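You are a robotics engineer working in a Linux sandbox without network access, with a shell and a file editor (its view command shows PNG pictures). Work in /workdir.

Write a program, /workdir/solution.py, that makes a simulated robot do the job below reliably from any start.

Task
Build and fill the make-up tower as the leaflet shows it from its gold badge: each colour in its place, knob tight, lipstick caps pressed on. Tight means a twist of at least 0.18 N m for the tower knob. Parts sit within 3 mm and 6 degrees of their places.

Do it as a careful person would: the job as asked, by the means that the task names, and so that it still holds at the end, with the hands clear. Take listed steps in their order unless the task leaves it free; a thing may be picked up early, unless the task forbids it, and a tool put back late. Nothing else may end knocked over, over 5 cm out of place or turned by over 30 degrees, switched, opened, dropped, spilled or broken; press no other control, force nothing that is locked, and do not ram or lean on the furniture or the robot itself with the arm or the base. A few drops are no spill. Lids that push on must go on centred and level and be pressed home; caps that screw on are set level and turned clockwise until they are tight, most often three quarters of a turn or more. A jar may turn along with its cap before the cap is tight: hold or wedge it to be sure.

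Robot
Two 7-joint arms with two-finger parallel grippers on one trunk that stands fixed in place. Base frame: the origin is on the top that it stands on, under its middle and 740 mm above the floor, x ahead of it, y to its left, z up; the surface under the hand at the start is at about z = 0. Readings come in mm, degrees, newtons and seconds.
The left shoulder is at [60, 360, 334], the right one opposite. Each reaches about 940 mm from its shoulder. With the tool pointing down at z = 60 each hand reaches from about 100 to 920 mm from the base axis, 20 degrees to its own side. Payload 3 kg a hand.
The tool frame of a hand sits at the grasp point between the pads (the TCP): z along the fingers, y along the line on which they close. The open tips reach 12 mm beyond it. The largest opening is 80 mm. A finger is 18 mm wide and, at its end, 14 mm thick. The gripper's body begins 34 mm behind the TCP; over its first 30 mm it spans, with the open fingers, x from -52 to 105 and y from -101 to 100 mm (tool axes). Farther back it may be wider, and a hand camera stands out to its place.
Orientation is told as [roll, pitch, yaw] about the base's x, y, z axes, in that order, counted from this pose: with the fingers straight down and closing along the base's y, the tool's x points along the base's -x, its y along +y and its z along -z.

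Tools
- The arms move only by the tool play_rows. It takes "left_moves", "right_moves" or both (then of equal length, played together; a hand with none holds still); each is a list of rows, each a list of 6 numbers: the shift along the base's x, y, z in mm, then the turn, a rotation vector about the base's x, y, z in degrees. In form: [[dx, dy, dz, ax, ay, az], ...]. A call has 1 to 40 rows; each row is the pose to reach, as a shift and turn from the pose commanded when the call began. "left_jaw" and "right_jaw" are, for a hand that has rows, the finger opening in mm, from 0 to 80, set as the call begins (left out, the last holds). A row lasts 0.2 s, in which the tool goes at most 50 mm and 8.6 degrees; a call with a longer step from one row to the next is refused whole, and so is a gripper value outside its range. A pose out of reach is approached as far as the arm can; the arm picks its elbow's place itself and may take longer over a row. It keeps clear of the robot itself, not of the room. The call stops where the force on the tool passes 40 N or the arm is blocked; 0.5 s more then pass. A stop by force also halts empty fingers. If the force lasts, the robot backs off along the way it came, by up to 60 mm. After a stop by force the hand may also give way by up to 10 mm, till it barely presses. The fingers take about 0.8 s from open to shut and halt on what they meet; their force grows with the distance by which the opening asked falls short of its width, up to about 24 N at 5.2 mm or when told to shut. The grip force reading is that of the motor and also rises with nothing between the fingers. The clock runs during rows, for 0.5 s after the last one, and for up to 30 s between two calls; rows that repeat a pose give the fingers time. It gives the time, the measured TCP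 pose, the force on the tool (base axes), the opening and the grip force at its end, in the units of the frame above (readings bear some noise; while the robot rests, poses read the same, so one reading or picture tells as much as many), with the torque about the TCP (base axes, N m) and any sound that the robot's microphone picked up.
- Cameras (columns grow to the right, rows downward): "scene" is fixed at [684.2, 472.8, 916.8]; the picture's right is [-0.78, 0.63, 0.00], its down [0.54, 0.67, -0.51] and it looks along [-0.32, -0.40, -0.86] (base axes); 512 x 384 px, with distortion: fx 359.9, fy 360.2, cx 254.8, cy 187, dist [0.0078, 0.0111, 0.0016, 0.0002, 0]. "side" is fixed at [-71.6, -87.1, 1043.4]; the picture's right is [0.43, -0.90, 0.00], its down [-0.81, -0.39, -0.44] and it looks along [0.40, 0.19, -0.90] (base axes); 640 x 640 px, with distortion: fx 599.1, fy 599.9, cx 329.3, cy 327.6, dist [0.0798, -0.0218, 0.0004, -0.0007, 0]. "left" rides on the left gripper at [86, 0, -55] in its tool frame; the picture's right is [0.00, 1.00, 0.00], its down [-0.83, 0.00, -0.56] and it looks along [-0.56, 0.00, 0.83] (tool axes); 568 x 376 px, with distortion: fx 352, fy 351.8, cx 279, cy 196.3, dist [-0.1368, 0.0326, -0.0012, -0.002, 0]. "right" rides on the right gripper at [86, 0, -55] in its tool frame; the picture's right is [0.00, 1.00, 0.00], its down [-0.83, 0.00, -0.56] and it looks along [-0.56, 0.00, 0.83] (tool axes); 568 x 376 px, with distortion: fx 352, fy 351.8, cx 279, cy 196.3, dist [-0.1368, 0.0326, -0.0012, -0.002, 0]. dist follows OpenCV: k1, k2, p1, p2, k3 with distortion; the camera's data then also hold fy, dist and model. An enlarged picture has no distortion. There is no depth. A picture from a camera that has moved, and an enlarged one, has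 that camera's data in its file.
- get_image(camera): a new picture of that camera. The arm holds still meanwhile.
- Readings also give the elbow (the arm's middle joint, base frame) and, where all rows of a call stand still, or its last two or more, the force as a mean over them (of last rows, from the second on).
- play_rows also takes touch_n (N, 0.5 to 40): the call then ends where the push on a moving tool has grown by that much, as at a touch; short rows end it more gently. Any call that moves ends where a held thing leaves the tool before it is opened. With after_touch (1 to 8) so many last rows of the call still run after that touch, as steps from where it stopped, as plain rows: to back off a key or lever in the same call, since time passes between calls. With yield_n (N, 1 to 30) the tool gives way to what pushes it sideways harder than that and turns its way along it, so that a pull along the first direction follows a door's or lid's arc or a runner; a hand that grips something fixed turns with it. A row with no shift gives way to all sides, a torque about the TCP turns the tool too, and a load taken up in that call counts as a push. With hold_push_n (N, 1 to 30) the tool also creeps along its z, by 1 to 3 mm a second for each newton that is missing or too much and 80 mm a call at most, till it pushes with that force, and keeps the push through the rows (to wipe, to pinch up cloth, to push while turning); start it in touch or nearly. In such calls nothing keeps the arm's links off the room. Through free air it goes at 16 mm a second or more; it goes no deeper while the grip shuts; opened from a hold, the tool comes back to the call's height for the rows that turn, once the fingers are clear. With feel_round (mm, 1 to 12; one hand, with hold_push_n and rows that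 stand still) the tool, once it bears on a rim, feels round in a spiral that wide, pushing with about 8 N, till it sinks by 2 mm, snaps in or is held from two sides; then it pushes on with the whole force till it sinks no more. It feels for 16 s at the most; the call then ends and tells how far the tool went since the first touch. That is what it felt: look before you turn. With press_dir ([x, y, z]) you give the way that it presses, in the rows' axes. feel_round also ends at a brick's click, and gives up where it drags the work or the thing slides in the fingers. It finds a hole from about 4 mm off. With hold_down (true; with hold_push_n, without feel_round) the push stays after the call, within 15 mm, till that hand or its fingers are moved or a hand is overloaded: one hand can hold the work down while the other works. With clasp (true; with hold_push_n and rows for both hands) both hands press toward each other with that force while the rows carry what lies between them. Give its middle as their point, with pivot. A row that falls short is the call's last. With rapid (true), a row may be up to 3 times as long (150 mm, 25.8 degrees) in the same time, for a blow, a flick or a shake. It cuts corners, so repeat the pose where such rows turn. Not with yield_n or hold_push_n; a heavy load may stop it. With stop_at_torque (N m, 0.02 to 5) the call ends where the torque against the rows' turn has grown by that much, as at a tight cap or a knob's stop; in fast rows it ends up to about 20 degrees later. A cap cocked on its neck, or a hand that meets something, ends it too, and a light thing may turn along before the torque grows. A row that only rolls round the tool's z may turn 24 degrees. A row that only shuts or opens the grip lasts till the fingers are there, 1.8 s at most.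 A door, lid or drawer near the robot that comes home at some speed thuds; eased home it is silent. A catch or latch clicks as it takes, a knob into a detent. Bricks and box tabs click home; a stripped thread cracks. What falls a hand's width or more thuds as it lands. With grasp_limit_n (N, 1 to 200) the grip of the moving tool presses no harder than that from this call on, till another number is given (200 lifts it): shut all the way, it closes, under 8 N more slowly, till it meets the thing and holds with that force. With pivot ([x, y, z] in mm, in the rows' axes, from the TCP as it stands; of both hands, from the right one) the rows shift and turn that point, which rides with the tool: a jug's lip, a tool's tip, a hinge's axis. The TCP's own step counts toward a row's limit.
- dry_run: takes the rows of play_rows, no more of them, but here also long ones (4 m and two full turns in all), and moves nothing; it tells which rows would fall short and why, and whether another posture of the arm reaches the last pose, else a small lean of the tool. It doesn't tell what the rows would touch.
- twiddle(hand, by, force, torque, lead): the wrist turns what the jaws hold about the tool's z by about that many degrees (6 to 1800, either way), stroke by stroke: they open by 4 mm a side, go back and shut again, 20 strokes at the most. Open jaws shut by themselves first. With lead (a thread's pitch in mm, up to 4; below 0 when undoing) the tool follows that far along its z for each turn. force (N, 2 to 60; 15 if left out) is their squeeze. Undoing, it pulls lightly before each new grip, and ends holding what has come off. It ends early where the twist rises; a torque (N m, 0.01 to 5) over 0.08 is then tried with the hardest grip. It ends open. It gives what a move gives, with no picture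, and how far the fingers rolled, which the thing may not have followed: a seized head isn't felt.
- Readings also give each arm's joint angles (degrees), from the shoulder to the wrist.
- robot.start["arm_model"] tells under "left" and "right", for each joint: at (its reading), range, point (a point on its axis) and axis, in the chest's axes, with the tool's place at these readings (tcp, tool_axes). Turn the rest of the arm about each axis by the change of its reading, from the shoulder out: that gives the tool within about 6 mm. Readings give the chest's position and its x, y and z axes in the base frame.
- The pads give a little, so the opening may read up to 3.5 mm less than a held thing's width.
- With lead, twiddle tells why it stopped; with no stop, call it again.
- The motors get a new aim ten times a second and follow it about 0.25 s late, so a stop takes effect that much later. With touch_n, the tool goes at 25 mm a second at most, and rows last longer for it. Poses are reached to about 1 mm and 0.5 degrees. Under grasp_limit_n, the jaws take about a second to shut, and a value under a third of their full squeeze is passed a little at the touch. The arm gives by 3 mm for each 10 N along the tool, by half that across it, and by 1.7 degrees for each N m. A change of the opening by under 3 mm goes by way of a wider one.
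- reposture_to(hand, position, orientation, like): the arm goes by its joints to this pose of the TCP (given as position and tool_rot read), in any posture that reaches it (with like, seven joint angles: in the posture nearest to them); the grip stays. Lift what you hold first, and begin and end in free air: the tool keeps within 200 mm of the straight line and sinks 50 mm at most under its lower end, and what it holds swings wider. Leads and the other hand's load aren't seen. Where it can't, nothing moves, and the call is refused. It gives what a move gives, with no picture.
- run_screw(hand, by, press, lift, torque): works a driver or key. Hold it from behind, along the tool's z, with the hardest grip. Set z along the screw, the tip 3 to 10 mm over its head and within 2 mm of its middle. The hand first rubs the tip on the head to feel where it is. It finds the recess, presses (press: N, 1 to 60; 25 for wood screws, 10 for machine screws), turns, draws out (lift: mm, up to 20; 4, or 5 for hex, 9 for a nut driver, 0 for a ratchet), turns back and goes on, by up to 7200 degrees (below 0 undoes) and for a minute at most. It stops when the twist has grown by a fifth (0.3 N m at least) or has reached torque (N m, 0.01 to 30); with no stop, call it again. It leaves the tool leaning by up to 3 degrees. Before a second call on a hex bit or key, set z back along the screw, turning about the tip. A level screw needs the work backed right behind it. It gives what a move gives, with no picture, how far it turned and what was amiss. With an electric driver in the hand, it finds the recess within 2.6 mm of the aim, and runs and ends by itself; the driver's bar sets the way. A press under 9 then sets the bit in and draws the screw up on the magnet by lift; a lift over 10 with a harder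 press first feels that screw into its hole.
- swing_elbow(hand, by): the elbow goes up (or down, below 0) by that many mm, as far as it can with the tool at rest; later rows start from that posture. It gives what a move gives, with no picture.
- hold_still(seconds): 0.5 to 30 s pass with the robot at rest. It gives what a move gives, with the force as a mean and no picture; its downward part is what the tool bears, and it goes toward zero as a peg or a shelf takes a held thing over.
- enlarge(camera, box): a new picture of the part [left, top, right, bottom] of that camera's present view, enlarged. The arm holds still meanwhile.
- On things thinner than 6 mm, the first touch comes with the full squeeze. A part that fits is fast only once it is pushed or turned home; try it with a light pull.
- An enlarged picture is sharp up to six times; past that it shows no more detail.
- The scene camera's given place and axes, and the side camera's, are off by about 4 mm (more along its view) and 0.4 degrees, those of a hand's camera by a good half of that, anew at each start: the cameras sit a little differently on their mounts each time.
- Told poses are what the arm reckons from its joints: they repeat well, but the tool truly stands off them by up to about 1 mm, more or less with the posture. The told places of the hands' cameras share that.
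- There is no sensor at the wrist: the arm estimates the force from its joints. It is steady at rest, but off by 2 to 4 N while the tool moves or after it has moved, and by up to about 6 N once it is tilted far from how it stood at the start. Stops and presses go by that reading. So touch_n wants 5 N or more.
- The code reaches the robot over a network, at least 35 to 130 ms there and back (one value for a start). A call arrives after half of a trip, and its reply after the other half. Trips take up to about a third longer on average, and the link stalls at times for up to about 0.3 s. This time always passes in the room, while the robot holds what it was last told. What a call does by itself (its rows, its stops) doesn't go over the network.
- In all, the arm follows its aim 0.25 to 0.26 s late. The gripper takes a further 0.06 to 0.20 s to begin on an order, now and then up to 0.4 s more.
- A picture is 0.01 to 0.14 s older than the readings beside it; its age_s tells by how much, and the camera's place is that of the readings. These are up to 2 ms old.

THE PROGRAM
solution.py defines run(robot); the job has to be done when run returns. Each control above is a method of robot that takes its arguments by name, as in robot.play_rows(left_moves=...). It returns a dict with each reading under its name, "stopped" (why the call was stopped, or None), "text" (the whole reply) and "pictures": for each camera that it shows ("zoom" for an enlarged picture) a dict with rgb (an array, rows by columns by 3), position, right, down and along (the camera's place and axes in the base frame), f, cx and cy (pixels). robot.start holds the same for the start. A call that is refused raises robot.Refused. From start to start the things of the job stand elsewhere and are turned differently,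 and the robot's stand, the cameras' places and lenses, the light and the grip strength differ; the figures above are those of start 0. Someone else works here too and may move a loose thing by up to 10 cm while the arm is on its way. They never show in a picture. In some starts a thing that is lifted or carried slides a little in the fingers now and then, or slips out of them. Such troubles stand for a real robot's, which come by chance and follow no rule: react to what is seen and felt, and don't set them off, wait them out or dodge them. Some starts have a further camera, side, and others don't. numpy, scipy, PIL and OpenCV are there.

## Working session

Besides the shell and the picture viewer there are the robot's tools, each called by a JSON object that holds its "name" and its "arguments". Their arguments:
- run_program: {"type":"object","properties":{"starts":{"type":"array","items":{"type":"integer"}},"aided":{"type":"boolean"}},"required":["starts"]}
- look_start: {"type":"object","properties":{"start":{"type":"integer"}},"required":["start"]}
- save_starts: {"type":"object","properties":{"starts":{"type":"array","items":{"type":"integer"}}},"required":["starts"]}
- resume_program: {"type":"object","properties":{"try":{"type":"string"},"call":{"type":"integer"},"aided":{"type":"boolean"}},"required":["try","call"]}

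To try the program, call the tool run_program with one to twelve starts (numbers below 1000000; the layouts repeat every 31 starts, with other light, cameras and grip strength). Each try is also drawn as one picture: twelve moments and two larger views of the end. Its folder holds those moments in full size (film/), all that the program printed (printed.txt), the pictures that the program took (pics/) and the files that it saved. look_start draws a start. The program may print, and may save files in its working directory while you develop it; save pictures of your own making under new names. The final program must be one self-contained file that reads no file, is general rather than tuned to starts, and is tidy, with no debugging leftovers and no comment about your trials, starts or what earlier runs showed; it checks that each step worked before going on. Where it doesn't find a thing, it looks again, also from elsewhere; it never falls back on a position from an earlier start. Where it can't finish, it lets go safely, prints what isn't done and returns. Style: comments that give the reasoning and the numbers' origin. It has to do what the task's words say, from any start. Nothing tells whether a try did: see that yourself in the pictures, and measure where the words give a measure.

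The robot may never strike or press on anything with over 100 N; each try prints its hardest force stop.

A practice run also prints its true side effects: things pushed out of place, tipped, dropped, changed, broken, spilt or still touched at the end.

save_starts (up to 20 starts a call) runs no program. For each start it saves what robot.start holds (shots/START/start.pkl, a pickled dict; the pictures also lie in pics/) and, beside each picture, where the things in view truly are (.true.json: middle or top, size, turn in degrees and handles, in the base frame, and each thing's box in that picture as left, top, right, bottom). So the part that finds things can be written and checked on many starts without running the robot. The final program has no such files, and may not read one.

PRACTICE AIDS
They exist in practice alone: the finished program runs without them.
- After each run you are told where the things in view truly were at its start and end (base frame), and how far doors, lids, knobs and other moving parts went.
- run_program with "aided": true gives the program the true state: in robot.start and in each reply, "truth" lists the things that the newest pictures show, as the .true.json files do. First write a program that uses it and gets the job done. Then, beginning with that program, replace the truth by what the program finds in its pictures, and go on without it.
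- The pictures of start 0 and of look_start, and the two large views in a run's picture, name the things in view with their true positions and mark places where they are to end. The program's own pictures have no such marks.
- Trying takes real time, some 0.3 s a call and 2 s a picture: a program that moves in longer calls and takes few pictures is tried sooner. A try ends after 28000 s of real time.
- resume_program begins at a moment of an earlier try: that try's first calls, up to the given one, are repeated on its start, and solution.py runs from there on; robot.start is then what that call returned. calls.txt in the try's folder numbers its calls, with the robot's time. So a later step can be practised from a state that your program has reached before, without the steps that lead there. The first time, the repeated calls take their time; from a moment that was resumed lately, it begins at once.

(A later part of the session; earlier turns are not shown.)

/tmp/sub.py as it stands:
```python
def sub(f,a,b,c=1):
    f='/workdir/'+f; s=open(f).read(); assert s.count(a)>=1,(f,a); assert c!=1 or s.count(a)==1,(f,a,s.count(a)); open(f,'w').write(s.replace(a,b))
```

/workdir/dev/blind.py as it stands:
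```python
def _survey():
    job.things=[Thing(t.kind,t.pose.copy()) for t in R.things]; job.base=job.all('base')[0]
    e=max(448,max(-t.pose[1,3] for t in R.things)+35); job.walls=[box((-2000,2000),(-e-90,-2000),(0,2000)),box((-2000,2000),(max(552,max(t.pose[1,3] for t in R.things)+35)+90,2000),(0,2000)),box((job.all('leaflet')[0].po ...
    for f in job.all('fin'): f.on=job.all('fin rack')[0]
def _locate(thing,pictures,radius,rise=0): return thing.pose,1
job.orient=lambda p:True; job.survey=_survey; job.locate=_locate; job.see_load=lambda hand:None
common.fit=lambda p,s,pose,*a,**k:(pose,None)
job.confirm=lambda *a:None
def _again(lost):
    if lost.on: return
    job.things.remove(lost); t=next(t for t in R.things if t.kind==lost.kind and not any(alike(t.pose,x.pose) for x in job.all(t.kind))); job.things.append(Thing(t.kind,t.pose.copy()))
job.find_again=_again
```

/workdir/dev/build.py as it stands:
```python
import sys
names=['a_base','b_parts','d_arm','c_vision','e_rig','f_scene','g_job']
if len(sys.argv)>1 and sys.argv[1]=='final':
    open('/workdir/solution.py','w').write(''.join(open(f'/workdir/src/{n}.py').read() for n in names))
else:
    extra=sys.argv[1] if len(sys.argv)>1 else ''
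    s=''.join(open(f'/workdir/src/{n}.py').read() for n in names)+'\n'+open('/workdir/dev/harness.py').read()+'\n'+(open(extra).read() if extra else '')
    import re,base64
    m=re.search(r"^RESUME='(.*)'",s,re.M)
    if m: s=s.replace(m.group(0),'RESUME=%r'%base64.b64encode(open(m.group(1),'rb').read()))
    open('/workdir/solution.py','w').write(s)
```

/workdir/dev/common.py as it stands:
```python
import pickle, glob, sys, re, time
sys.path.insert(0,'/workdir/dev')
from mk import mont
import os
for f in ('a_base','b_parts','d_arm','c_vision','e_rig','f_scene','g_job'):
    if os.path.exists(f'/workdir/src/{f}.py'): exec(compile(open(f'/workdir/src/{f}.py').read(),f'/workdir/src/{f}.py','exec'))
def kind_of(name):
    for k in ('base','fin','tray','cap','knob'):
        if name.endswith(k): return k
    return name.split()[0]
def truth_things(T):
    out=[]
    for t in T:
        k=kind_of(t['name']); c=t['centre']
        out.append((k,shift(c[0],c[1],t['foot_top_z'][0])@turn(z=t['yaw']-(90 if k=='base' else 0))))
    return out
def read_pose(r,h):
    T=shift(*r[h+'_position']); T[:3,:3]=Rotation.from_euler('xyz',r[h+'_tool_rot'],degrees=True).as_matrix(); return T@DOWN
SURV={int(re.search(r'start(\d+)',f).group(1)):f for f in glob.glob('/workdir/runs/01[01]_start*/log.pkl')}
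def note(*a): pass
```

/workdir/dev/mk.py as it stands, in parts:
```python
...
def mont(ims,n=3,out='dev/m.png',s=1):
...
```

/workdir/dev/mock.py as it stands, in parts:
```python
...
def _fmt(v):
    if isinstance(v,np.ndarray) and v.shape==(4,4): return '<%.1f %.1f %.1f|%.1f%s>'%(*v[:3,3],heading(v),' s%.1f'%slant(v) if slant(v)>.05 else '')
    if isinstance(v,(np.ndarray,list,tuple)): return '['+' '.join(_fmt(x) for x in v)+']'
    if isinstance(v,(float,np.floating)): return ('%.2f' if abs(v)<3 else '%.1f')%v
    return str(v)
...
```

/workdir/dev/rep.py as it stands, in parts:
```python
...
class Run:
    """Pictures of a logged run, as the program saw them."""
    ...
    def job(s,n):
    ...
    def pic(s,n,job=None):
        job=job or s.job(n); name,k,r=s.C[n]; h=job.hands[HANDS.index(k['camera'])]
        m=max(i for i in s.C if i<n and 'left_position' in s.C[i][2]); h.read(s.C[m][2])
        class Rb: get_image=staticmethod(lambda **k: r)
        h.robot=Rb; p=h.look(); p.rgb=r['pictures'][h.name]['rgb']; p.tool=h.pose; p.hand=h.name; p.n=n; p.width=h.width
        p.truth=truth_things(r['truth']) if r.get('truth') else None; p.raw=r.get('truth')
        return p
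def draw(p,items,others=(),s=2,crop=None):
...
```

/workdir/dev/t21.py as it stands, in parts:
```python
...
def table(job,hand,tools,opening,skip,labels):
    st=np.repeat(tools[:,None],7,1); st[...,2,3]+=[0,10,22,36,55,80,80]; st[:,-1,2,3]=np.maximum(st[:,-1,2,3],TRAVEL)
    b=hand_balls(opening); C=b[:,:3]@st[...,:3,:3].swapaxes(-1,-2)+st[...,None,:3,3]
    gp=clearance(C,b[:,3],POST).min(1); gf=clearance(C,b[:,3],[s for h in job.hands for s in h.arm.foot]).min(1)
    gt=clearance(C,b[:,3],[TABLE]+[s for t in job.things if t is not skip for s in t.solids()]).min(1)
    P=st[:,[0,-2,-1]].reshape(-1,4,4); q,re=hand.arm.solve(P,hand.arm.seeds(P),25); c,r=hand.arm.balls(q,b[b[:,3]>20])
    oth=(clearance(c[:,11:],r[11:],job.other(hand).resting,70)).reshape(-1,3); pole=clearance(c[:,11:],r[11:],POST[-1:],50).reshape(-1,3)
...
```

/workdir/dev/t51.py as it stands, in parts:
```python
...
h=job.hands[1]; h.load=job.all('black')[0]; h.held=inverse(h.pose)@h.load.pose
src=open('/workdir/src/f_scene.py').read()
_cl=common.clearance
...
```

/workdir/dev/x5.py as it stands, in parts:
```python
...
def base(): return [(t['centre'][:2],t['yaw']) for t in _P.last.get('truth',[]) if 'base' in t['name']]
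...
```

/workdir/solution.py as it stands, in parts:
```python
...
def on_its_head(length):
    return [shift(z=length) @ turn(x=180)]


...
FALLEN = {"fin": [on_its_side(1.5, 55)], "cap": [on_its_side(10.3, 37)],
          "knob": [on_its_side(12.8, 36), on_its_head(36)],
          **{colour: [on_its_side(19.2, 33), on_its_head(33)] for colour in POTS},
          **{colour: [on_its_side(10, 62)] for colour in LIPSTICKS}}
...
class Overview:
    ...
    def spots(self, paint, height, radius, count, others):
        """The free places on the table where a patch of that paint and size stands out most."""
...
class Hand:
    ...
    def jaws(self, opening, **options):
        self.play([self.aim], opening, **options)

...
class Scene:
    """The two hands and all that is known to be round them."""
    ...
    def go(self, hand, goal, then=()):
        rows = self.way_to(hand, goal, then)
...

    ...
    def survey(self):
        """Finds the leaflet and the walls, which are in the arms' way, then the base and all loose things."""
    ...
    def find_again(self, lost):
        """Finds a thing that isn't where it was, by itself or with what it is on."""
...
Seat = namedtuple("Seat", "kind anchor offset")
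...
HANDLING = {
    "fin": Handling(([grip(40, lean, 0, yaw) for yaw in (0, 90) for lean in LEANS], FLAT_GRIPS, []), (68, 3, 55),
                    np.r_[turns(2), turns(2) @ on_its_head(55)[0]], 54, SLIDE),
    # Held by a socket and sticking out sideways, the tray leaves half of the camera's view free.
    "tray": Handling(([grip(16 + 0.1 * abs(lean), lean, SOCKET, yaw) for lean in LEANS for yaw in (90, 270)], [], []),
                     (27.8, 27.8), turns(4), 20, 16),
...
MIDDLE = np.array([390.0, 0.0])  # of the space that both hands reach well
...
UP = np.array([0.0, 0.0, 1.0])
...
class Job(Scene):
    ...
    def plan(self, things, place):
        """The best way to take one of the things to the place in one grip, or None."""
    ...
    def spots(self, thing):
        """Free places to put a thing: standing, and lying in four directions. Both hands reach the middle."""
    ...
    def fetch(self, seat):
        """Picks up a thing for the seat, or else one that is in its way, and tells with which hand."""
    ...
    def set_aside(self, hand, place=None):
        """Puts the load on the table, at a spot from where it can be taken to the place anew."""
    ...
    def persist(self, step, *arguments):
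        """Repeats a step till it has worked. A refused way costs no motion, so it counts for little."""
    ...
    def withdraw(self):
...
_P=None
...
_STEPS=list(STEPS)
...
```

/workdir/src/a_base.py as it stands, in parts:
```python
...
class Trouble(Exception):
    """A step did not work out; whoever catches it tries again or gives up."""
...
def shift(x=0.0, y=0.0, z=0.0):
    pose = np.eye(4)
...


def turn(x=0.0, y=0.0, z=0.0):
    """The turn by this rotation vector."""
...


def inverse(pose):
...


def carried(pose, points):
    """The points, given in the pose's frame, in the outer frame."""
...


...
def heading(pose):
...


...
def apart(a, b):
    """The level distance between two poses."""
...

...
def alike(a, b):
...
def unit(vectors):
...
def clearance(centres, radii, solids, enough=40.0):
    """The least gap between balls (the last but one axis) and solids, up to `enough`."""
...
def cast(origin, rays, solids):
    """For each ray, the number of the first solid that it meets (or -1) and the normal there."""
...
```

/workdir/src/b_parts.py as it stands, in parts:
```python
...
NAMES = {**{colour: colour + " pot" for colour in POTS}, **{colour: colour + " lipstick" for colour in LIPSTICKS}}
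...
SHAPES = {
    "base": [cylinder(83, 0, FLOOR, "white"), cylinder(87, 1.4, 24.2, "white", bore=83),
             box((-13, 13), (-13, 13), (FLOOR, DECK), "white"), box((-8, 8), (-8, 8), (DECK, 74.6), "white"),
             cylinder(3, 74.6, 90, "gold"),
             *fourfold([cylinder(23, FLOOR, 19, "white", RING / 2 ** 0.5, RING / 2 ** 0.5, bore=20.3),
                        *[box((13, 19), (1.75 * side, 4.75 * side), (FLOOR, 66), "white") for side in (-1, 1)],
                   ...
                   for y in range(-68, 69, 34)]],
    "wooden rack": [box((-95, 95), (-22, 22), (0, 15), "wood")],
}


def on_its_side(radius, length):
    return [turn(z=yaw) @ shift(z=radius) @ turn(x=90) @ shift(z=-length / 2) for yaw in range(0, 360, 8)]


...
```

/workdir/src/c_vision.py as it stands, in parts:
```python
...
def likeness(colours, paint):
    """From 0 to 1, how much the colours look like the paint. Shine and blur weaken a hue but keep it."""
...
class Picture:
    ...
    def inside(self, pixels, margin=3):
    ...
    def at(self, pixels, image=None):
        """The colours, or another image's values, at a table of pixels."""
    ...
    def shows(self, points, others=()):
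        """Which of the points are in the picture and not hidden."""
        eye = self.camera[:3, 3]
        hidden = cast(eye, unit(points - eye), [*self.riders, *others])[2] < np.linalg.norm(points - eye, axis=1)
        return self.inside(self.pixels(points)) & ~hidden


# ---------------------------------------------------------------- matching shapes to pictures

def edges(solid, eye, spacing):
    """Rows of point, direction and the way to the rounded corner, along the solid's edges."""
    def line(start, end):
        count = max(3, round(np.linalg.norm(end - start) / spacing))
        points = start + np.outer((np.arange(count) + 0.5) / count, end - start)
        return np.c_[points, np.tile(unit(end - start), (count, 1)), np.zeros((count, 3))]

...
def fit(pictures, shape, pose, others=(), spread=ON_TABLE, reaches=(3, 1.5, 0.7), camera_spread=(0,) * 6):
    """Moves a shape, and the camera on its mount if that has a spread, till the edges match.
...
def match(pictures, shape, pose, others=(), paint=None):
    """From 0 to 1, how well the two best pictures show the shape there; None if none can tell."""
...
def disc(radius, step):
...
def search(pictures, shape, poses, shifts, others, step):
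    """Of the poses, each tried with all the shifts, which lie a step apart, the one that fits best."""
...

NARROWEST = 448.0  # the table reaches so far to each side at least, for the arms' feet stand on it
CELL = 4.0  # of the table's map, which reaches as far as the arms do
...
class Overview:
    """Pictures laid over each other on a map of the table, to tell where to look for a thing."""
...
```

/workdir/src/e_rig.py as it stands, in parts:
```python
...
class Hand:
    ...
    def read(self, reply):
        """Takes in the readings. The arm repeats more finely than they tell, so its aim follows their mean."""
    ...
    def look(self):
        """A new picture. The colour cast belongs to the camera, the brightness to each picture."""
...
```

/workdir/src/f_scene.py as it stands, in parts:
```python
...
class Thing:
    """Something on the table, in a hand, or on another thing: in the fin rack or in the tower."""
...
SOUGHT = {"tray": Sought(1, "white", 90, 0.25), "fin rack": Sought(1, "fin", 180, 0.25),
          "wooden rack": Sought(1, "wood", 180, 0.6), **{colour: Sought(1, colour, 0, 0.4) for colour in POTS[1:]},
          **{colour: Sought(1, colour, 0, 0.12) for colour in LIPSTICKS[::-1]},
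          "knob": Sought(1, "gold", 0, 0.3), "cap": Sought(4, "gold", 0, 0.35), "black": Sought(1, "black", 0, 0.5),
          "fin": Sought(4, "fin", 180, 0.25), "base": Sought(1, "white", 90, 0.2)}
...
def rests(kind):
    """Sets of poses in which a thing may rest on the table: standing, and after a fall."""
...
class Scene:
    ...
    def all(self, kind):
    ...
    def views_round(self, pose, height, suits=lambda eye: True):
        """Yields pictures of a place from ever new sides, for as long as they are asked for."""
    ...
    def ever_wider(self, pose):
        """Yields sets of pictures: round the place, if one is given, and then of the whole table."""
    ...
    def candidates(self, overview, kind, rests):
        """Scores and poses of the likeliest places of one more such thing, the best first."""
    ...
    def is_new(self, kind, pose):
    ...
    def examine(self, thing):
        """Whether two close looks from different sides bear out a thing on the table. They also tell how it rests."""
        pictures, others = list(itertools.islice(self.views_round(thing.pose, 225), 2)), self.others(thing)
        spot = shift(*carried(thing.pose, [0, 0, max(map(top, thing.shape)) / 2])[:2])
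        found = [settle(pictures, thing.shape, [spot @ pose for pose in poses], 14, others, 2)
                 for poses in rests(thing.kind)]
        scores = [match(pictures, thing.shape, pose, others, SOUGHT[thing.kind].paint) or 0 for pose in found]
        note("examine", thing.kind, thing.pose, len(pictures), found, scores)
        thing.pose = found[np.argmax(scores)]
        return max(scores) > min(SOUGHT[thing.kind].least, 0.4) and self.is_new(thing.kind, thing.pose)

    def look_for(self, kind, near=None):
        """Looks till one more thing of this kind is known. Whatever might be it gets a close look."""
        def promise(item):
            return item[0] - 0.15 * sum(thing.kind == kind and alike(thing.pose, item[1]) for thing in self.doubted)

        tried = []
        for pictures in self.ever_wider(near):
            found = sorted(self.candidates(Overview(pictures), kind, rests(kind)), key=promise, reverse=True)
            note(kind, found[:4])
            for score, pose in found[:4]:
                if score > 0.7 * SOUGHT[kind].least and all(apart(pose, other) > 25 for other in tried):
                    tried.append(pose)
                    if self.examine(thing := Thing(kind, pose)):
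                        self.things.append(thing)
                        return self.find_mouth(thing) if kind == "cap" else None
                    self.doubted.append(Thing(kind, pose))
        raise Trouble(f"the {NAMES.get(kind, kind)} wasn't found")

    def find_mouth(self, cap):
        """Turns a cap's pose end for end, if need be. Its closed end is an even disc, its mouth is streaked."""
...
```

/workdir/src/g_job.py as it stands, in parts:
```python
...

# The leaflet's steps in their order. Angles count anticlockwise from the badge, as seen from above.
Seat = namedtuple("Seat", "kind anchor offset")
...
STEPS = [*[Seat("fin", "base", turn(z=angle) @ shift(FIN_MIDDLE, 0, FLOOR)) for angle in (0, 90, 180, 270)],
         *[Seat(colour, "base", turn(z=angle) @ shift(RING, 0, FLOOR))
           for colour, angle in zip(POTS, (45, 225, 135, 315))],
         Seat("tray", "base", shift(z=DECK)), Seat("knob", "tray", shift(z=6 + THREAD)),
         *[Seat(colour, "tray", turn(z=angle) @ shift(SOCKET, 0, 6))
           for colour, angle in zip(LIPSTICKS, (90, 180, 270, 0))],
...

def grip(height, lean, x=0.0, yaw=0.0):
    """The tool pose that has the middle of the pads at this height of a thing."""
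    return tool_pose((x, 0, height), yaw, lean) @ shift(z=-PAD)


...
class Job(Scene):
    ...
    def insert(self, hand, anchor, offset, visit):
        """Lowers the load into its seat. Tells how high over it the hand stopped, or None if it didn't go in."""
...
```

```bash
cd /workdir; export OMP_NUM_THREADS=1; cat > /tmp/e2.py <<'E'
import sys; sys.path.insert(0,'/tmp')
from sub import sub
a=open('/workdir/src/g_job.py').read()
i=a.index("# The leaflet's steps in their order."); j=a.index('def grip(height')
steps=a[i:j].rstrip()+'\n'
open('/workdir/src/g_job.py','w').write(a[:i]+a[j:])
sub('src/b_parts.py','''def on_its_side(radius, length):''',steps+'''

def height_of(kind):
    return max(map(top, SHAPES[kind]))


def on_its_side(radius, length):''')
sub('src/b_parts.py','''(0, 15), "wood")],
}


# The leaf''','''(0, 15), "wood")],
}

# The leaf''')
sub('src/f_scene.py','max(map(top, thing.shape)) / 2','height_of(thing.kind) / 2')
sub('src/f_scene.py','''    def look_for(self, kind, near=None):
        """Looks till one more thing of this kind is known. Whatever might be it gets a close look."""
        def promise(item):
            return item[0] - 0.15 * sum(thing.kind == kind and alike(thing.pose, item[1]) for thing in self.doubted)

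        tried = []
        for pictures in self.ever_wider(near):
            found = sorted(self.candidates(Overview(pictures), kind, rests(kind)), key=promise, reverse=True)
            note(kind, found[:4])
            for score, pose in found[:4]:
                if score > 0.7 * SOUGHT[kind].least and all(apart(pose, other) > 25 for other in tried):
                    tried.append(pose)
                    if self.examine(thing := Thing(kind, pose)):
                        self.things.append(thing)
                        return self.find_mouth(thing) if kind == "cap" else None
                    self.doubted.append(Thing(kind, pose))
        raise Trouble(f"the {NAMES.get(kind, kind)} wasn't found")
''','''    def on_table(self, kind, pictures, tried):
        """One more thing of this kind, or None. Whatever might be it gets a close look, if it hasn't had one."""
        def promise(item):
            return item[0] - 0.15 * sum(thing.kind == kind and alike(thing.pose, item[1]) for thing in self.doubted)

        found = sorted(self.candidates(Overview(pictures), kind, rests(kind)), key=promise, reverse=True)
        note(kind, found[:4])
        for score, pose in found[:4]:
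            if score > 0.7 * SOUGHT[kind].least and all(apart(pose, other) > 25 for other in tried):
                tried.append(pose)
                if self.examine(thing := Thing(kind, pose)):
                    return thing
                self.doubted.append(Thing(kind, pose))
        return None

    def in_tower(self, kind, pictures):
        """A thing that has fallen into the tower, or None. It is sought at its seats and where its colour shows."""
        shape, others, paint = SHAPES[kind], self.others(), SOUGHT[kind].paint
        middle = shift(z=height_of(kind) / 2)
        places = [anchor.pose @ seat.offset @ middle for seat in STEPS for anchor in self.all(seat.anchor)
                  if seat.kind == kind and self.is_new(kind, anchor.pose @ seat.offset)]
        points = carried(self.base.pose, np.vstack([disc(80, 4) + [0, 0, z] for z in range(24, 130, 4)]))
        points = points[clearance(points[:, None], np.zeros(1), others, 10) > 4]
        votes = sum(picture.strange(points, paint, others) for picture in pictures)
        places.append(shift(*points[np.argmax(votes)]) @ turn(z=heading(self.base.pose)))
        found = [tumble(pictures, shape, place, middle, others) for place in places]
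        scores = [match(pictures, shape, pose, others, paint) or 0 for pose in found]
        note("in tower", kind, [inverse(self.base.pose) @ p for p in places], votes.max(), found, scores)
        return Thing(kind, found[np.argmax(scores)]) if max(scores) > 0.3 else None

    def look_for(self, kind, near=None):
        """Looks till one more thing of this kind is known: near a place, in the tower, and all over the table."""
        tried = []
        for number, pictures in enumerate(self.ever_wider(near)):
            thing = self.on_table(kind, pictures, tried)
            if not thing and number == 0:
                thing = self.in_tower(kind, list(itertools.islice(self.views_round(self.base.pose, 260), 3)))
            if thing:
                self.things.append(thing)
                return self.find_mouth(thing) if kind == "cap" else None
        raise Trouble(f"the {NAMES.get(kind, kind)} wasn't found")
''')
sub('src/c_vision.py','''        return self.inside(self.pixels(points)) & ~hidden
''','''        return self.inside(self.pixels(points)) & ~hidden

    def strange(self, points, paint, others):
        """How much each point shows the paint although nothing known has it there; below zero if it doesn't."""
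        eye, solids, pixels = self.camera[:3, 3], [*self.riders, *others], self.pixels(points)
        which, _, depth = cast(eye, unit(points - eye), solids)
        known = np.array([solid.paint in (paint, None) for solid in solids] + [False])[which]
        level = likeness(self.colours, paint) * (self.colours.max(-1) < 0.6 if paint == "black" else 1)
        seen = self.at(pixels[None], cv2.GaussianBlur(level.astype(np.float32), (0, 0), 4))[0]
        return (seen - 0.3) * (self.inside(pixels) & (depth > np.linalg.norm(points - eye, axis=1)) & ~known)
''')
sub('src/c_vision.py','''NARROWEST = 448.0''','''def tumble(pictures, shape, place, middle, others):
    """The best pose at any angle for a shape that has its middle within some 15 mm of the place."""
    for widest, angle, radius, step in ((180, 20, 15, 3), (16, 8, 4.5, 1.5)):
        tilts = [turn(*tilt * turn(z=yaw)[:3, 0]) for tilt in range(0, widest + 1, angle)
                 for yaw in np.linspace(0, 360, 1 + int(360 / angle * np.sin(np.radians(tilt))), endpoint=False)]
        ball = np.vstack([disc((radius ** 2 - z ** 2) ** 0.5, step) + [0, 0, z] for _, z, _ in disc(radius, step)
                          if not _.any()]) if 0 else ball_of(radius, step)
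        pose = search(pictures, shape, [place @ tilt @ inverse(middle) for tilt in tilts], ball, others, step)
        place = pose @ middle
    return fit(pictures, shape, pose, others, (10, 10, 10, 10, 10, 10))[0]


NARROWEST = 448.0''')
sub('src/c_vision.py','''        ball = np.vstack([disc((radius ** 2 - z ** 2) ** 0.5, step) + [0, 0, z] for _, z, _ in disc(radius, step)
                          if not _.any()]) if 0 else ball_of(radius, step)
        pose = search(pictures, shape, [place @ tilt @ inverse(middle) for tilt in tilts], ball, others, step)
''','''        shifts = np.vstack([disc(radius, step) + [0, 0, z] for z in np.arange(-radius, radius + 1, step)])
        pose = search(pictures, shape, [place @ tilt @ inverse(middle) for tilt in tilts], shifts, others, step)
''')
E
python3 /tmp/e2.py; cat > dev/t60.py <<'E'
# in-tower search on logged pictures: t60.py run kind n1,n2,n3
import sys; sys.path.insert(0,'/workdir/dev')
from rep import *
from mock import _fmt
import common,time
common.note=lambda *a: print(*[_fmt(x) for x in a])
R=Run(sys.argv[1]); kind=sys.argv[2]; ns=eval(sys.argv[3]); job=R.job(ns[0])
job.things=[t for t in job.things if t.kind!=kind or t.on or apart(t.pose,job.base.pose)>120]
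P=[R.pic(n,job) for n in ns]; t=time.time(); th=job.in_tower(kind,P); print(round(time.time()-t,1),'s',[(t['centre'],t['tilt']) for t in P[0].raw or [] if kind in t['name']])
mont([draw(p,[(th.shape,th.pose)] if th else [],job.others(),1) for p in P],3)
E
sed -n '/^390/,/^470/p' runs/031_start55/notes.txt | cut -c1-200 | head -30; sed -n 400,430p runs/031_start55/calls.txt | grep get_image
```

```text
390 DONE 4
390 plan directly black left <513.3 400.7 0.0|0.4> 22.0 1.15 3.4 53.2 [0.00 0.00 1.00]
392 UNTWIST right [-41.1 -45.6 17.6 122.4 12.8 101.3 -26.1] [-9.1 -42.1 -0.20 122.9 -0.20 98.9 -9.3] None
396 locate black [0.88 0.92 -0.40 0.00 0.00 0.03] 0.78
398 locate black [-0.20 0.28 -0.63 0.00 0.00 0.03] 0.76
400 grasp None 38.1 [0.24 -0.32 0.65 0.08 0.29 -0.17] [1.50 -0.10 3.7]
403 DROPPED black <385.6 89.3 74.5|55.7 s0.2> stopped in row 21 (left hand): the held thing left the tool; the commanded pose is now the measured one thud
403 TROUBLE Lost("the black pot isn't where it was")
414 black [[0.51 <110.3 273.0 0.0|0.0>] [0.38 <407.2 390.2 0.0|0.1>] [0.36 <296.3 242.2 0.0|-0.0>]]
414 plan directly black left <110.3 273.0 0.0|0.0> 60.0 2.78 2.92 53.2 [0.43 -0.75 0.50]
416 UNTWIST right [15.8 -44.1 -14.3 122.5 -10.2 100.5 3.4] [-8.9 -41.9 -0.30 122.7 -0.30 99.1 -9.4] None
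418 TROUBLE OutOfReach('the left hand has no way there')
418 plan directly black left <110.3 273.0 0.0|0.0> 60.0 2.81 2.92 53.2 [0.61 -0.61 0.50]
420 TROUBLE OutOfReach('the left hand has no way there')
420 plan directly black left <110.3 273.0 0.0|0.0> 60.0 3.2 2.92 53.2 [0.22 -0.84 0.50]
422 TROUBLE OutOfReach('the left hand has no way there')
422 plan directly black left <110.3 273.0 0.0|0.0> 60.0 3.5 2.92 53.2 [0.75 -0.43 0.50]
424 TROUBLE OutOfReach('the left hand has no way there')
424 plan directly black left <110.3 273.0 0.0|0.0> 45.0 10.0 3.1 53.2 [0.61 -0.35 0.71]
426 TROUBLE OutOfReach('the left hand has no way there')
426 plan directly black left <110.3 273.0 0.0|0.0> 45.0 10.1 3.1 53.2 [0.00 -0.71 0.71]
428 TROUBLE OutOfReach('the left hand has no way there')
428 TROUBLE Lost("the black pot can't be gripped")
438 black [[0.53 <62.9 -232.8 0.0|0.0>] [0.34 <-143.2 -44.1 19.2|-144.4 s90.0>] [0.33 <-143.2 -160.4 0.0|-0.0>]]
438 plan directly black right <62.9 -232.8 0.0|0.0> 45.0 4.4 2.93 53.2 [0.35 0.61 0.71]
440 UNTWIST left [-103.8 -73.2 33.0 117.1 39.7 125.8 -67.4] [-9.0 -42.0 -0.30 122.8 -0.20 99.2 -9.3] None
442 TROUBLE OutOfReach('the right hand has no way there')
442 plan directly black right <62.9 -232.8 0.0|0.0> 45.0 11.0 2.93 47.2 [-0.50 0.50 0.71]
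443 TROUBLE OutOfReach('the right hand has no way there')
443 plan by_clearing black right <137.2 -175.7 0.0|0.3> 45.0 1.82 0.92 34 [0.35 0.61 0.71]
407 739.4 s get_image
410 743.1 s get_image
414 749.7 s get_image
```

```bash
cd /workdir; export OMP_NUM_THREADS=1; python3 dev/t60.py 031_start55 black 407,410,414
```

```text
in tower black [<37.6 37.6 30.5|45.0> <32.0 28.0 36.0|0.0 s0.1>] 1.36 [<394.5 94.2 18.6|58.0 s15.8> <392.4 87.5 18.3|12.6 s11.7>] [0.65 0.57]
10.5 s [([389.0, 92.0, 34.0], 14)]
```

View /workdir/dev/m.png

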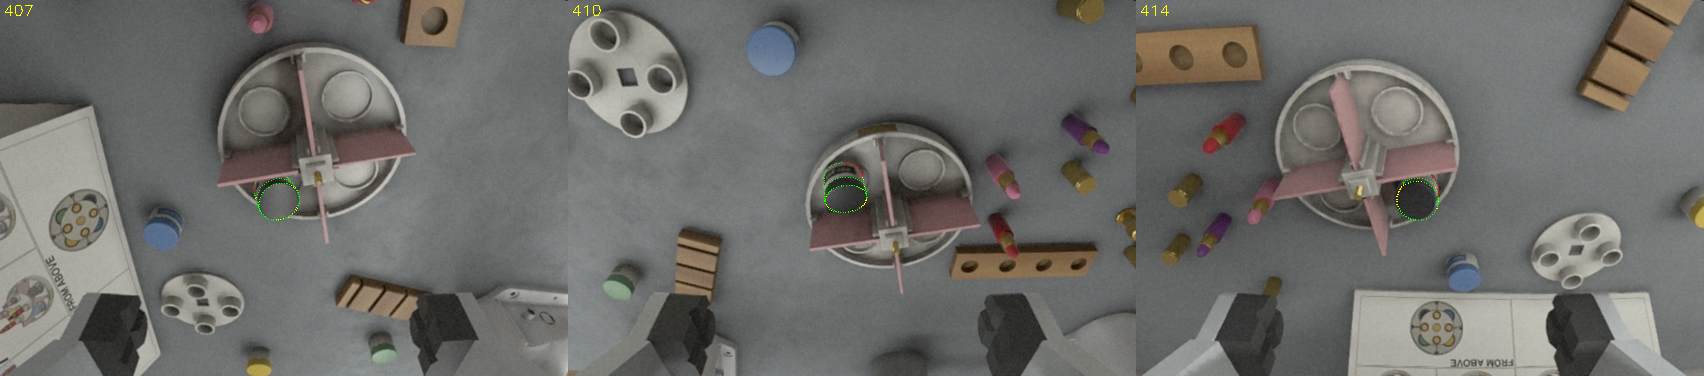

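```bash
cd /workdir; export OMP_NUM_THREADS=1; cat > dev/x_drop.py <<'E'
LIMIT=3000
_ins=Job.insert; _dropped=set(); _wider=Scene.ever_wider
def _only_near(self,pose):
    if pose is not None: yield next(_wider(self,pose))
Scene.ever_wider=_only_near
def _insert(self,hand,anchor,offset,visit):
    key=len(STEPS)-len(_STEPS)
    if anchor.kind!='fin rack' and key not in _dropped and key in _PLAN:
        _dropped.add(key); d=_PLAN[key]
        goal=anchor.pose@offset@visit.place@inverse(hand.held)
        if d is None:
            spot=[p for p in self.spots(Thing('cap',np.eye(4)))]; spot=min(spot,key=lambda p:apart(p,hand.pose)); goal=shift(*(spot[:2,3]-goal[:2,3]),60)@goal
        else: goal=shift(d[0],d[1],HANDLING[hand.load.kind].entry+d[2])@goal
        self.go(hand,goal); thing=hand.load; note('FORCED',thing.kind,d)
        hand.load=None; hand.jaws(min(80,hand.width+8)); hand.load=thing; hand.jaws(0)
    return _ins(self,hand,anchor,offset,visit)
Job.insert=_insert
def _carry(job,thing,poses):
    for pose in poses:
        if job.plan([thing],pose):
            keep=[t for t in job.all(thing.kind) if t is not thing]; leaf=job.all('leaflet')[0]
            for t in keep: t.kind='x'
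            try: hand=job.fetch(Seat(thing.kind,'leaflet',inverse(leaf.pose)@pose))
            finally:
                for t in keep: t.kind=thing.kind
            job.spots=lambda t:[pose]
            try: job.set_aside(hand)
            finally: del job.spots
            return
    raise Trouble('no carry')
def _photos(job,cap,count):
    for p in itertools.islice(job.views_round(cap.pose,225),count): note('PHOTO',cap.pose.round(3).tolist())
def main(job):
    global _PLAN
    rng=np.random.default_rng(int(abs(_P.start['left_position'][0]*10+_P.start['right_position'][1]*10)))
    def off():
        r=rng.choice([0,0,6,15,35]); a=rng.uniform(0,7); return (round(r*np.cos(a)),round(r*np.sin(a)),int(rng.choice([22,50,50,80])))
    _PLAN={1:None,2:None,4:off(),6:off(),7:off(),8:(0,0,22),9:off(),10:off(),12:off(),14:off(),16:off()}
    job.persist(job.orient,job.survey())
    try:
        cap=min(job.all('cap'),key=lambda t:np.linalg.norm(t.pose[:2,3]-MIDDLE)); S=job.spots(cap)
        _carry(job,cap,[s@r for s in S for r in FALLEN['cap'][0][::6]]); _photos(job,cap,4)
        _carry(job,cap,[s@on_its_head(37)[0] for s in S]); _photos(job,cap,4); job.find_mouth(cap)
    except job.setbacks as t:
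        note('CAP FAILED',repr(t))
        if isinstance(t,Lost):
            with suppress(Trouble): job.find_again(t.thing)
    while _STEPS:
        try: job.persist(job.install,_STEPS[0])
        except Trouble as t: note('GAVE UP',_STEPS[0].kind,t); job.withdraw()
        _STEPS.pop(0); note('DONE',len(STEPS)-len(_STEPS))
    job.withdraw()
E
python3 dev/build.py dev/x_drop.py; python3 -c "import ast;ast.parse(open('solution.py').read())"; sed -i 's/^def _locate(thing,pictures,radius,rise=0)/def _locate(thing,pictures,radius,rise=0,whole=False)/' dev/blind.py; cat >> dev/blind.py <<'E'
job.examine=lambda t:True
E
timeout 500 python3 dev/mock.py '[24,16]' blind; grep "plan\|TROUBLE\|down" /tmp/mock24.txt | head -24
```

```text
24 ok calls 496 sim 639 cpu 48 ['136 repost', '365 repost', '451 repost']
16 ok calls 461 sim 576 cpu 32 ['60 repost', '199 repost', '461 repost']
0 plan directly fin right <268.0 273.0 4.0|-109.0> 0.00 5.0 0.94 11 [0.00 0.00 1.00]
16 down True [0.00 0.00 0.00 0.00 0.00 -0.00] [0 0 0] None
33 plan directly fin left <236.0 284.0 4.0|-109.0> 60.0 14.8 1.66 11 [-0.28 -0.82 0.50]
49 down True [0.00 -0.00 0.00 0.00 -0.00 0.00] [0 0 0] None
53 plan directly fin left <204.0 295.0 4.0|-109.0> 45.0 20.2 5.1 11 [-0.23 -0.67 0.71]
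68 down True [0.00 -0.00 -0.00 0.00 0.00 0.00] [0 0 0] None
72 plan by_a_spot fin right <172.0 306.0 4.0|-109.0> 30.0 2.76 1.54 80 [0.00 0.00 1.00]
89 down True [0.00 0.00 0.00 -0.00 0.00 0.00] [0 0 0] None
92 plan directly fin left <203.9 295.0 4.0|-109.0> 60.0 3.2 1.02 17 [-0.28 -0.82 0.50]
109 down True [0.00 0.00 0.00 0.00 -0.00 -0.00] [0 0 0] None
113 plan directly black right <513.0 402.0 0.0|26.0> 45.0 2.73 3.3 53.2 [-0.40 -0.59 0.71]
130 down True [0.00 -0.00 -0.00 0.00 -0.00 0.00] [0 0 0] None
134 plan directly yellow left <416.0 426.0 0.0|105.0> 22.0 0.89 3.1 53.2 [0.00 0.00 1.00]
151 down True [0.00 -0.00 0.00 -0.00 -0.00 0.00] [0 0 0] None
155 plan directly green right <226.0 388.0 0.0|139.0> 22.0 3.4 4.5 53.2 [0.21 -0.31 0.93]
171 down True [0.00 0.00 -0.00 -0.00 0.00 0.00] [0 0 0] None
175 plan directly blue right <514.0 150.0 0.0|-41.0> 22.0 0.93 3.1 53.2 [0.00 0.00 1.00]
190 down True [0.00 0.00 -0.00 -0.00 -0.00 -0.00] [0 0 0] None
194 plan directly tray right <491.0 291.0 0.0|-89.0> 0.00 1.34 3.6 41.8 [0.00 0.00 1.00]
209 down True [0.00 -0.00 -0.80 0.00 -0.00 -0.00] [0 0 0] None
213 plan directly knob right <360.8 -427.4 0.0|0.0> 30.0 1.77 0.99 40 [0.00 0.00 1.00]
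228 down True [0.00 0.00 -1.00 0.00 -0.00 0.00] [0 0 0] None
324 plan directly purple right <448.0 -135.0 0.0|-136.0> 0.00 0.84 4.0 34 [0.00 0.00 1.00]
340 down True [0.00 0.00 0.00 0.00 -0.00 -0.00] [0 0 0] None
```

{"name": "run_program", "arguments": {"starts": [55,39,41,43], "aided": true}}

```text
start 55: the program ran to its end; ended at 3004 s after 1363 calls; force stops 0; side effects: none; picture: runs/032_start55/film.png
truly, at the start (base frame, mm): make-up tower base middle [293.0, 97.0, 45.0], turned 146.0 degrees; divider fin middle [172.0, 306.0, 32.0], turned -109.0 degrees; blue night cream pot middle [514.0, 149.0, 17.0], turned -41.0 degrees; red lipstick middle [326.0, -85.0, 32.0], turned 50.0 degrees; divider fin middle [204.0, 295.0, 32.0], turned -109.0 degrees; green clay mask pot middle [226.0, 388.0, 17.0], turned 139.0 degrees; pink lipstick middle [401.0, -64.0, 32.0], turned 113.0 degrees; divider fin middle [236.0, 284.0, 32.0], turned -109.0 degrees; yellow lip butter pot middle [416.0, 426.0, 17.0], turned 105.0 degrees; purple lipstick middle [448.0, -136.0, 32.0], turned -136.0 degrees; divider fin middle [268.0, 273.0, 32.0], turned -109.0 degrees; black eye gel pot middle [513.0, 402.0, 17.0], turned 26.0 degrees; orange lipstick middle [138.0, -173.0, 32.0], turned -155.0 degrees; lipstick tray middle [491.0, 291.0, 11.0], turned -89.0 degrees; gold lipstick cap middle [270.0, -298.0, 19.0], turned 74.0 degrees; gold lipstick cap middle [482.0, -203.0, 19.0], turned 44.0 degrees
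truly, at the end (base frame, mm): make-up tower base middle [340.0, 31.0, 45.0], turned -34.0 degrees; divider fin middle [366.0, 70.0, 42.0], turned 57.0 degrees; blue night cream pot middle [302.0, 28.0, 36.0], turned 15.0 degrees; red lipstick middle [335.0, -97.0, 32.0], turned 30.0 degrees; divider fin middle [301.0, 58.0, 42.0], turned 146.0 degrees; green clay mask pot middle [392.0, 42.0, 31.0], turned -142.0 degrees; pink lipstick middle [401.0, -64.0, 32.0], turned 113.0 degrees; divider fin middle [380.0, 5.0, 42.0], turned -35.0 degrees; yellow lip butter pot middle [329.0, 83.0, 31.0], turned -169.0 degrees; purple lipstick middle [448.0, -136.0, 32.0], turned -136.0 degrees; divider fin middle [312.0, -10.0, 42.0], turned 56.0 degrees; black eye gel pot middle [343.0, -12.0, 36.0], turned 59.0 degrees; orange lipstick middle [138.0, -173.0, 32.0], turned -155.0 degrees; lipstick tray middle [491.0, 291.0, 11.0], turned -89.0 degrees; gold lipstick cap middle [270.0, -298.0, 19.0], turned 74.0 degrees; gold lipstick cap middle [482.0, -203.0, 19.0], turned 44.0 degrees
RuntimeError: time limit

start 39: the program ran to its end; ended at 3003 s after 1560 calls; force stops 0; side effects: tower stick0 is still touched; tower knob is still touched; picture: runs/032_start39/film.png
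truly, at the start (base frame, mm): make-up tower base middle [375.0, 15.0, 45.0], turned -172.0 degrees; divider fin middle [256.0, 169.0, 32.0], turned -73.0 degrees; blue night cream pot middle [264.0, 478.0, 17.0], turned -44.0 degrees; red lipstick middle [527.0, -22.0, 32.0], turned 45.0 degrees; divider fin middle [288.0, 179.0, 32.0], turned -73.0 degrees; green clay mask pot middle [159.0, 78.0, 17.0], turned -27.0 degrees; pink lipstick middle [536.0, -85.0, 32.0], turned -14.0 degrees; divider fin middle [321.0, 189.0, 32.0], turned -73.0 degrees; yellow lip butter pot middle [96.0, 154.0, 17.0], turned -168.0 degrees; purple lipstick middle [430.0, -262.0, 32.0], turned 148.0 degrees; divider fin middle [353.0, 199.0, 32.0], turned -73.0 degrees; black eye gel pot middle [213.0, 407.0, 17.0], turned -155.0 degrees; orange lipstick middle [549.0, -207.0, 32.0], turned -154.0 degrees; lipstick tray middle [483.0, 220.0, 11.0], turned -152.0 degrees; gold lipstick cap middle [507.0, 71.0, 19.0], turned 166.0 degrees; gold lipstick cap middle [135.0, -69.0, 19.0], turned 166.0 degrees
truly, at the end (base frame, mm): make-up tower base middle [427.0, -42.0, 45.0], turned 52.0 degrees; divider fin middle [465.0, -72.0, 42.0], turned 142.0 degrees; blue night cream pot middle [427.0, -87.0, 36.0], turned -103.0 degrees; red lipstick middle [459.0, -66.0, 111.0], turned 36.0 degrees; divider fin middle [456.0, -4.0, 42.0], turned 52.0 degrees; green clay mask pot middle [420.0, 13.0, 33.0], turned 122.0 degrees; pink lipstick middle [398.0, -16.0, 110.0], turned -143.0 degrees; divider fin middle [398.0, -80.0, 42.0], turned -128.0 degrees; yellow lip butter pot middle [375.0, -49.0, 31.0], turned 35.0 degrees; purple lipstick middle [454.0, -9.0, 107.0], turned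 165.0 degrees; divider fin middle [390.0, -12.0, 42.0], turned 142.0 degrees; black eye gel pot middle [481.0, -35.0, 31.0], turned -149.0 degrees; orange lipstick middle [404.0, -72.0, 110.0], turned -160.0 degrees; lipstick tray middle [428.0, -41.0, 82.0], turned 142.0 degrees; gold lipstick cap middle [507.0, 72.0, 19.0], turned 166.0 degrees; gold lipstick cap middle [135.0, -69.0, 19.0], turned 166.0 degrees
RuntimeError: time limit

start 41: the program ran to its end; ended at 3001 s after 1330 calls; force stops 0; side effects: none; picture: runs/032_start41/film.png
truly, at the start (base frame, mm): make-up tower base middle [364.0, -18.0, 45.0], turned -84.0 degrees; divider fin middle [225.0, 128.0, 32.0], turned -90.0 degrees; blue night cream pot middle [278.0, 224.0, 17.0], turned -115.0 degrees; red lipstick middle [312.0, -278.0, 32.0], turned -70.0 degrees; divider fin middle [259.0, 128.0, 32.0], turned -90.0 degrees; green clay mask pot middle [222.0, -21.0, 17.0], turned 162.0 degrees; pink lipstick middle [137.0, -226.0, 32.0], turned -29.0 degrees; divider fin middle [293.0, 128.0, 32.0], turned -90.0 degrees; yellow lip butter pot middle [502.0, -6.0, 17.0], turned 98.0 degrees; purple lipstick middle [349.0, -153.0, 32.0], turned -77.0 degrees; divider fin middle [327.0, 129.0, 32.0], turned -90.0 degrees; black eye gel pot middle [413.0, 395.0, 17.0], turned 1.0 degrees; orange lipstick middle [177.0, -120.0, 32.0], turned 86.0 degrees; lipstick tray middle [506.0, 224.0, 11.0], turned -176.0 degrees; gold lipstick cap middle [239.0, -84.0, 19.0], turned 178.0 degrees; gold lipstick cap middle [200.0, -455.0, 19.0], turned -12.0 degrees
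truly, at the end (base frame, mm): make-up tower base middle [342.0, -28.0, 45.0], turned -39.0 degrees; divider fin middle [312.0, -64.0, 42.0], turned -128.0 degrees; blue night cream pot middle [290.0, -32.0, 31.0], turned 100.0 degrees; red lipstick middle [312.0, -278.0, 32.0], turned -70.0 degrees; divider fin middle [305.0, 3.0, 42.0], turned -40.0 degrees; green clay mask pot middle [389.0, -16.0, 35.0], turned 52.0 degrees; pink lipstick middle [137.0, -226.0, 32.0], turned -29.0 degrees; divider fin middle [374.0, 11.0, 42.0], turned -130.0 degrees; yellow lip butter pot middle [337.0, 25.0, 31.0], turned 179.0 degrees; purple lipstick middle [349.0, -153.0, 32.0], turned -77.0 degrees; divider fin middle [379.0, -57.0, 42.0], turned -39.0 degrees; black eye gel pot middle [348.0, -80.0, 31.0], turned -39.0 degrees; orange lipstick middle [177.0, -120.0, 32.0], turned 86.0 degrees; lipstick tray middle [342.0, -27.0, 81.0], turned 141.0 degrees; gold lipstick cap middle [239.0, -84.0, 19.0], turned 178.0 degrees; gold lipstick cap middle [200.0, -455.0, 19.0], turned -12.0 degrees
RuntimeError: time limit

start 43: the program ran to its end; ended at 2094 s after 1120 calls; force stops 0; side effects: none; picture: runs/032_start43/film.png
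truly, at the start (base frame, mm): make-up tower base middle [321.0, -223.0, 45.0], turned 95.0 degrees; divider fin middle [269.0, -21.0, 32.0], turned -126.0 degrees; blue night cream pot middle [176.0, -39.0, 17.0], turned -40.0 degrees; red lipstick middle [337.0, -360.0, 32.0], turned -78.0 degrees; divider fin middle [296.0, -41.0, 32.0], turned -126.0 degrees; green clay mask pot middle [437.0, 172.0, 17.0], turned 154.0 degrees; pink lipstick middle [321.0, -455.0, 32.0], turned 175.0 degrees; divider fin middle [324.0, -61.0, 32.0], turned -126.0 degrees; yellow lip butter pot middle [299.0, 189.0, 17.0], turned 109.0 degrees; purple lipstick middle [115.0, -507.0, 32.0], turned -43.0 degrees; divider fin middle [352.0, -81.0, 32.0], turned -126.0 degrees; black eye gel pot middle [107.0, -41.0, 17.0], turned -124.0 degrees; orange lipstick middle [441.0, -369.0, 32.0], turned -57.0 degrees; lipstick tray middle [522.0, 37.0, 11.0], turned 58.0 degrees; gold lipstick cap middle [450.0, -580.0, 19.0], turned -84.0 degrees; gold lipstick cap middle [485.0, -401.0, 19.0], turned 90.0 degrees
truly, at the end (base frame, mm): make-up tower base middle [321.0, -214.0, 45.0], turned -84.0 degrees; divider fin middle [368.0, -208.0, 42.0], turned -174.0 degrees; blue night cream pot middle [281.0, -180.0, 31.0], turned -70.0 degrees; red lipstick middle [281.0, -215.0, 108.0], turned -47.0 degrees; divider fin middle [326.0, -260.0, 42.0], turned 96.0 degrees; green clay mask pot middle [360.0, -246.0, 33.0], turned 82.0 degrees; pink lipstick middle [362.0, -213.0, 108.0], turned 161.0 degrees; divider fin middle [317.0, -165.0, 42.0], turned 97.0 degrees; yellow lip butter pot middle [355.0, -172.0, 31.0], turned 131.0 degrees; purple lipstick middle [322.0, -253.0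, 108.0], turned 28.0 degrees; divider fin middle [274.0, -219.0, 42.0], turned -174.0 degrees; black eye gel pot middle [289.0, -254.0, 31.0], turned -85.0 degrees; orange lipstick middle [364.0, -104.0, 10.0], turned 127.0 degrees; lipstick tray middle [321.0, -214.0, 81.0], turned 91.0 degrees; gold lipstick cap middle [281.0, -215.0, 129.0], turned 100.0 degrees; gold lipstick cap middle [362.0, -213.0, 129.0], turned 106.0 degrees
```

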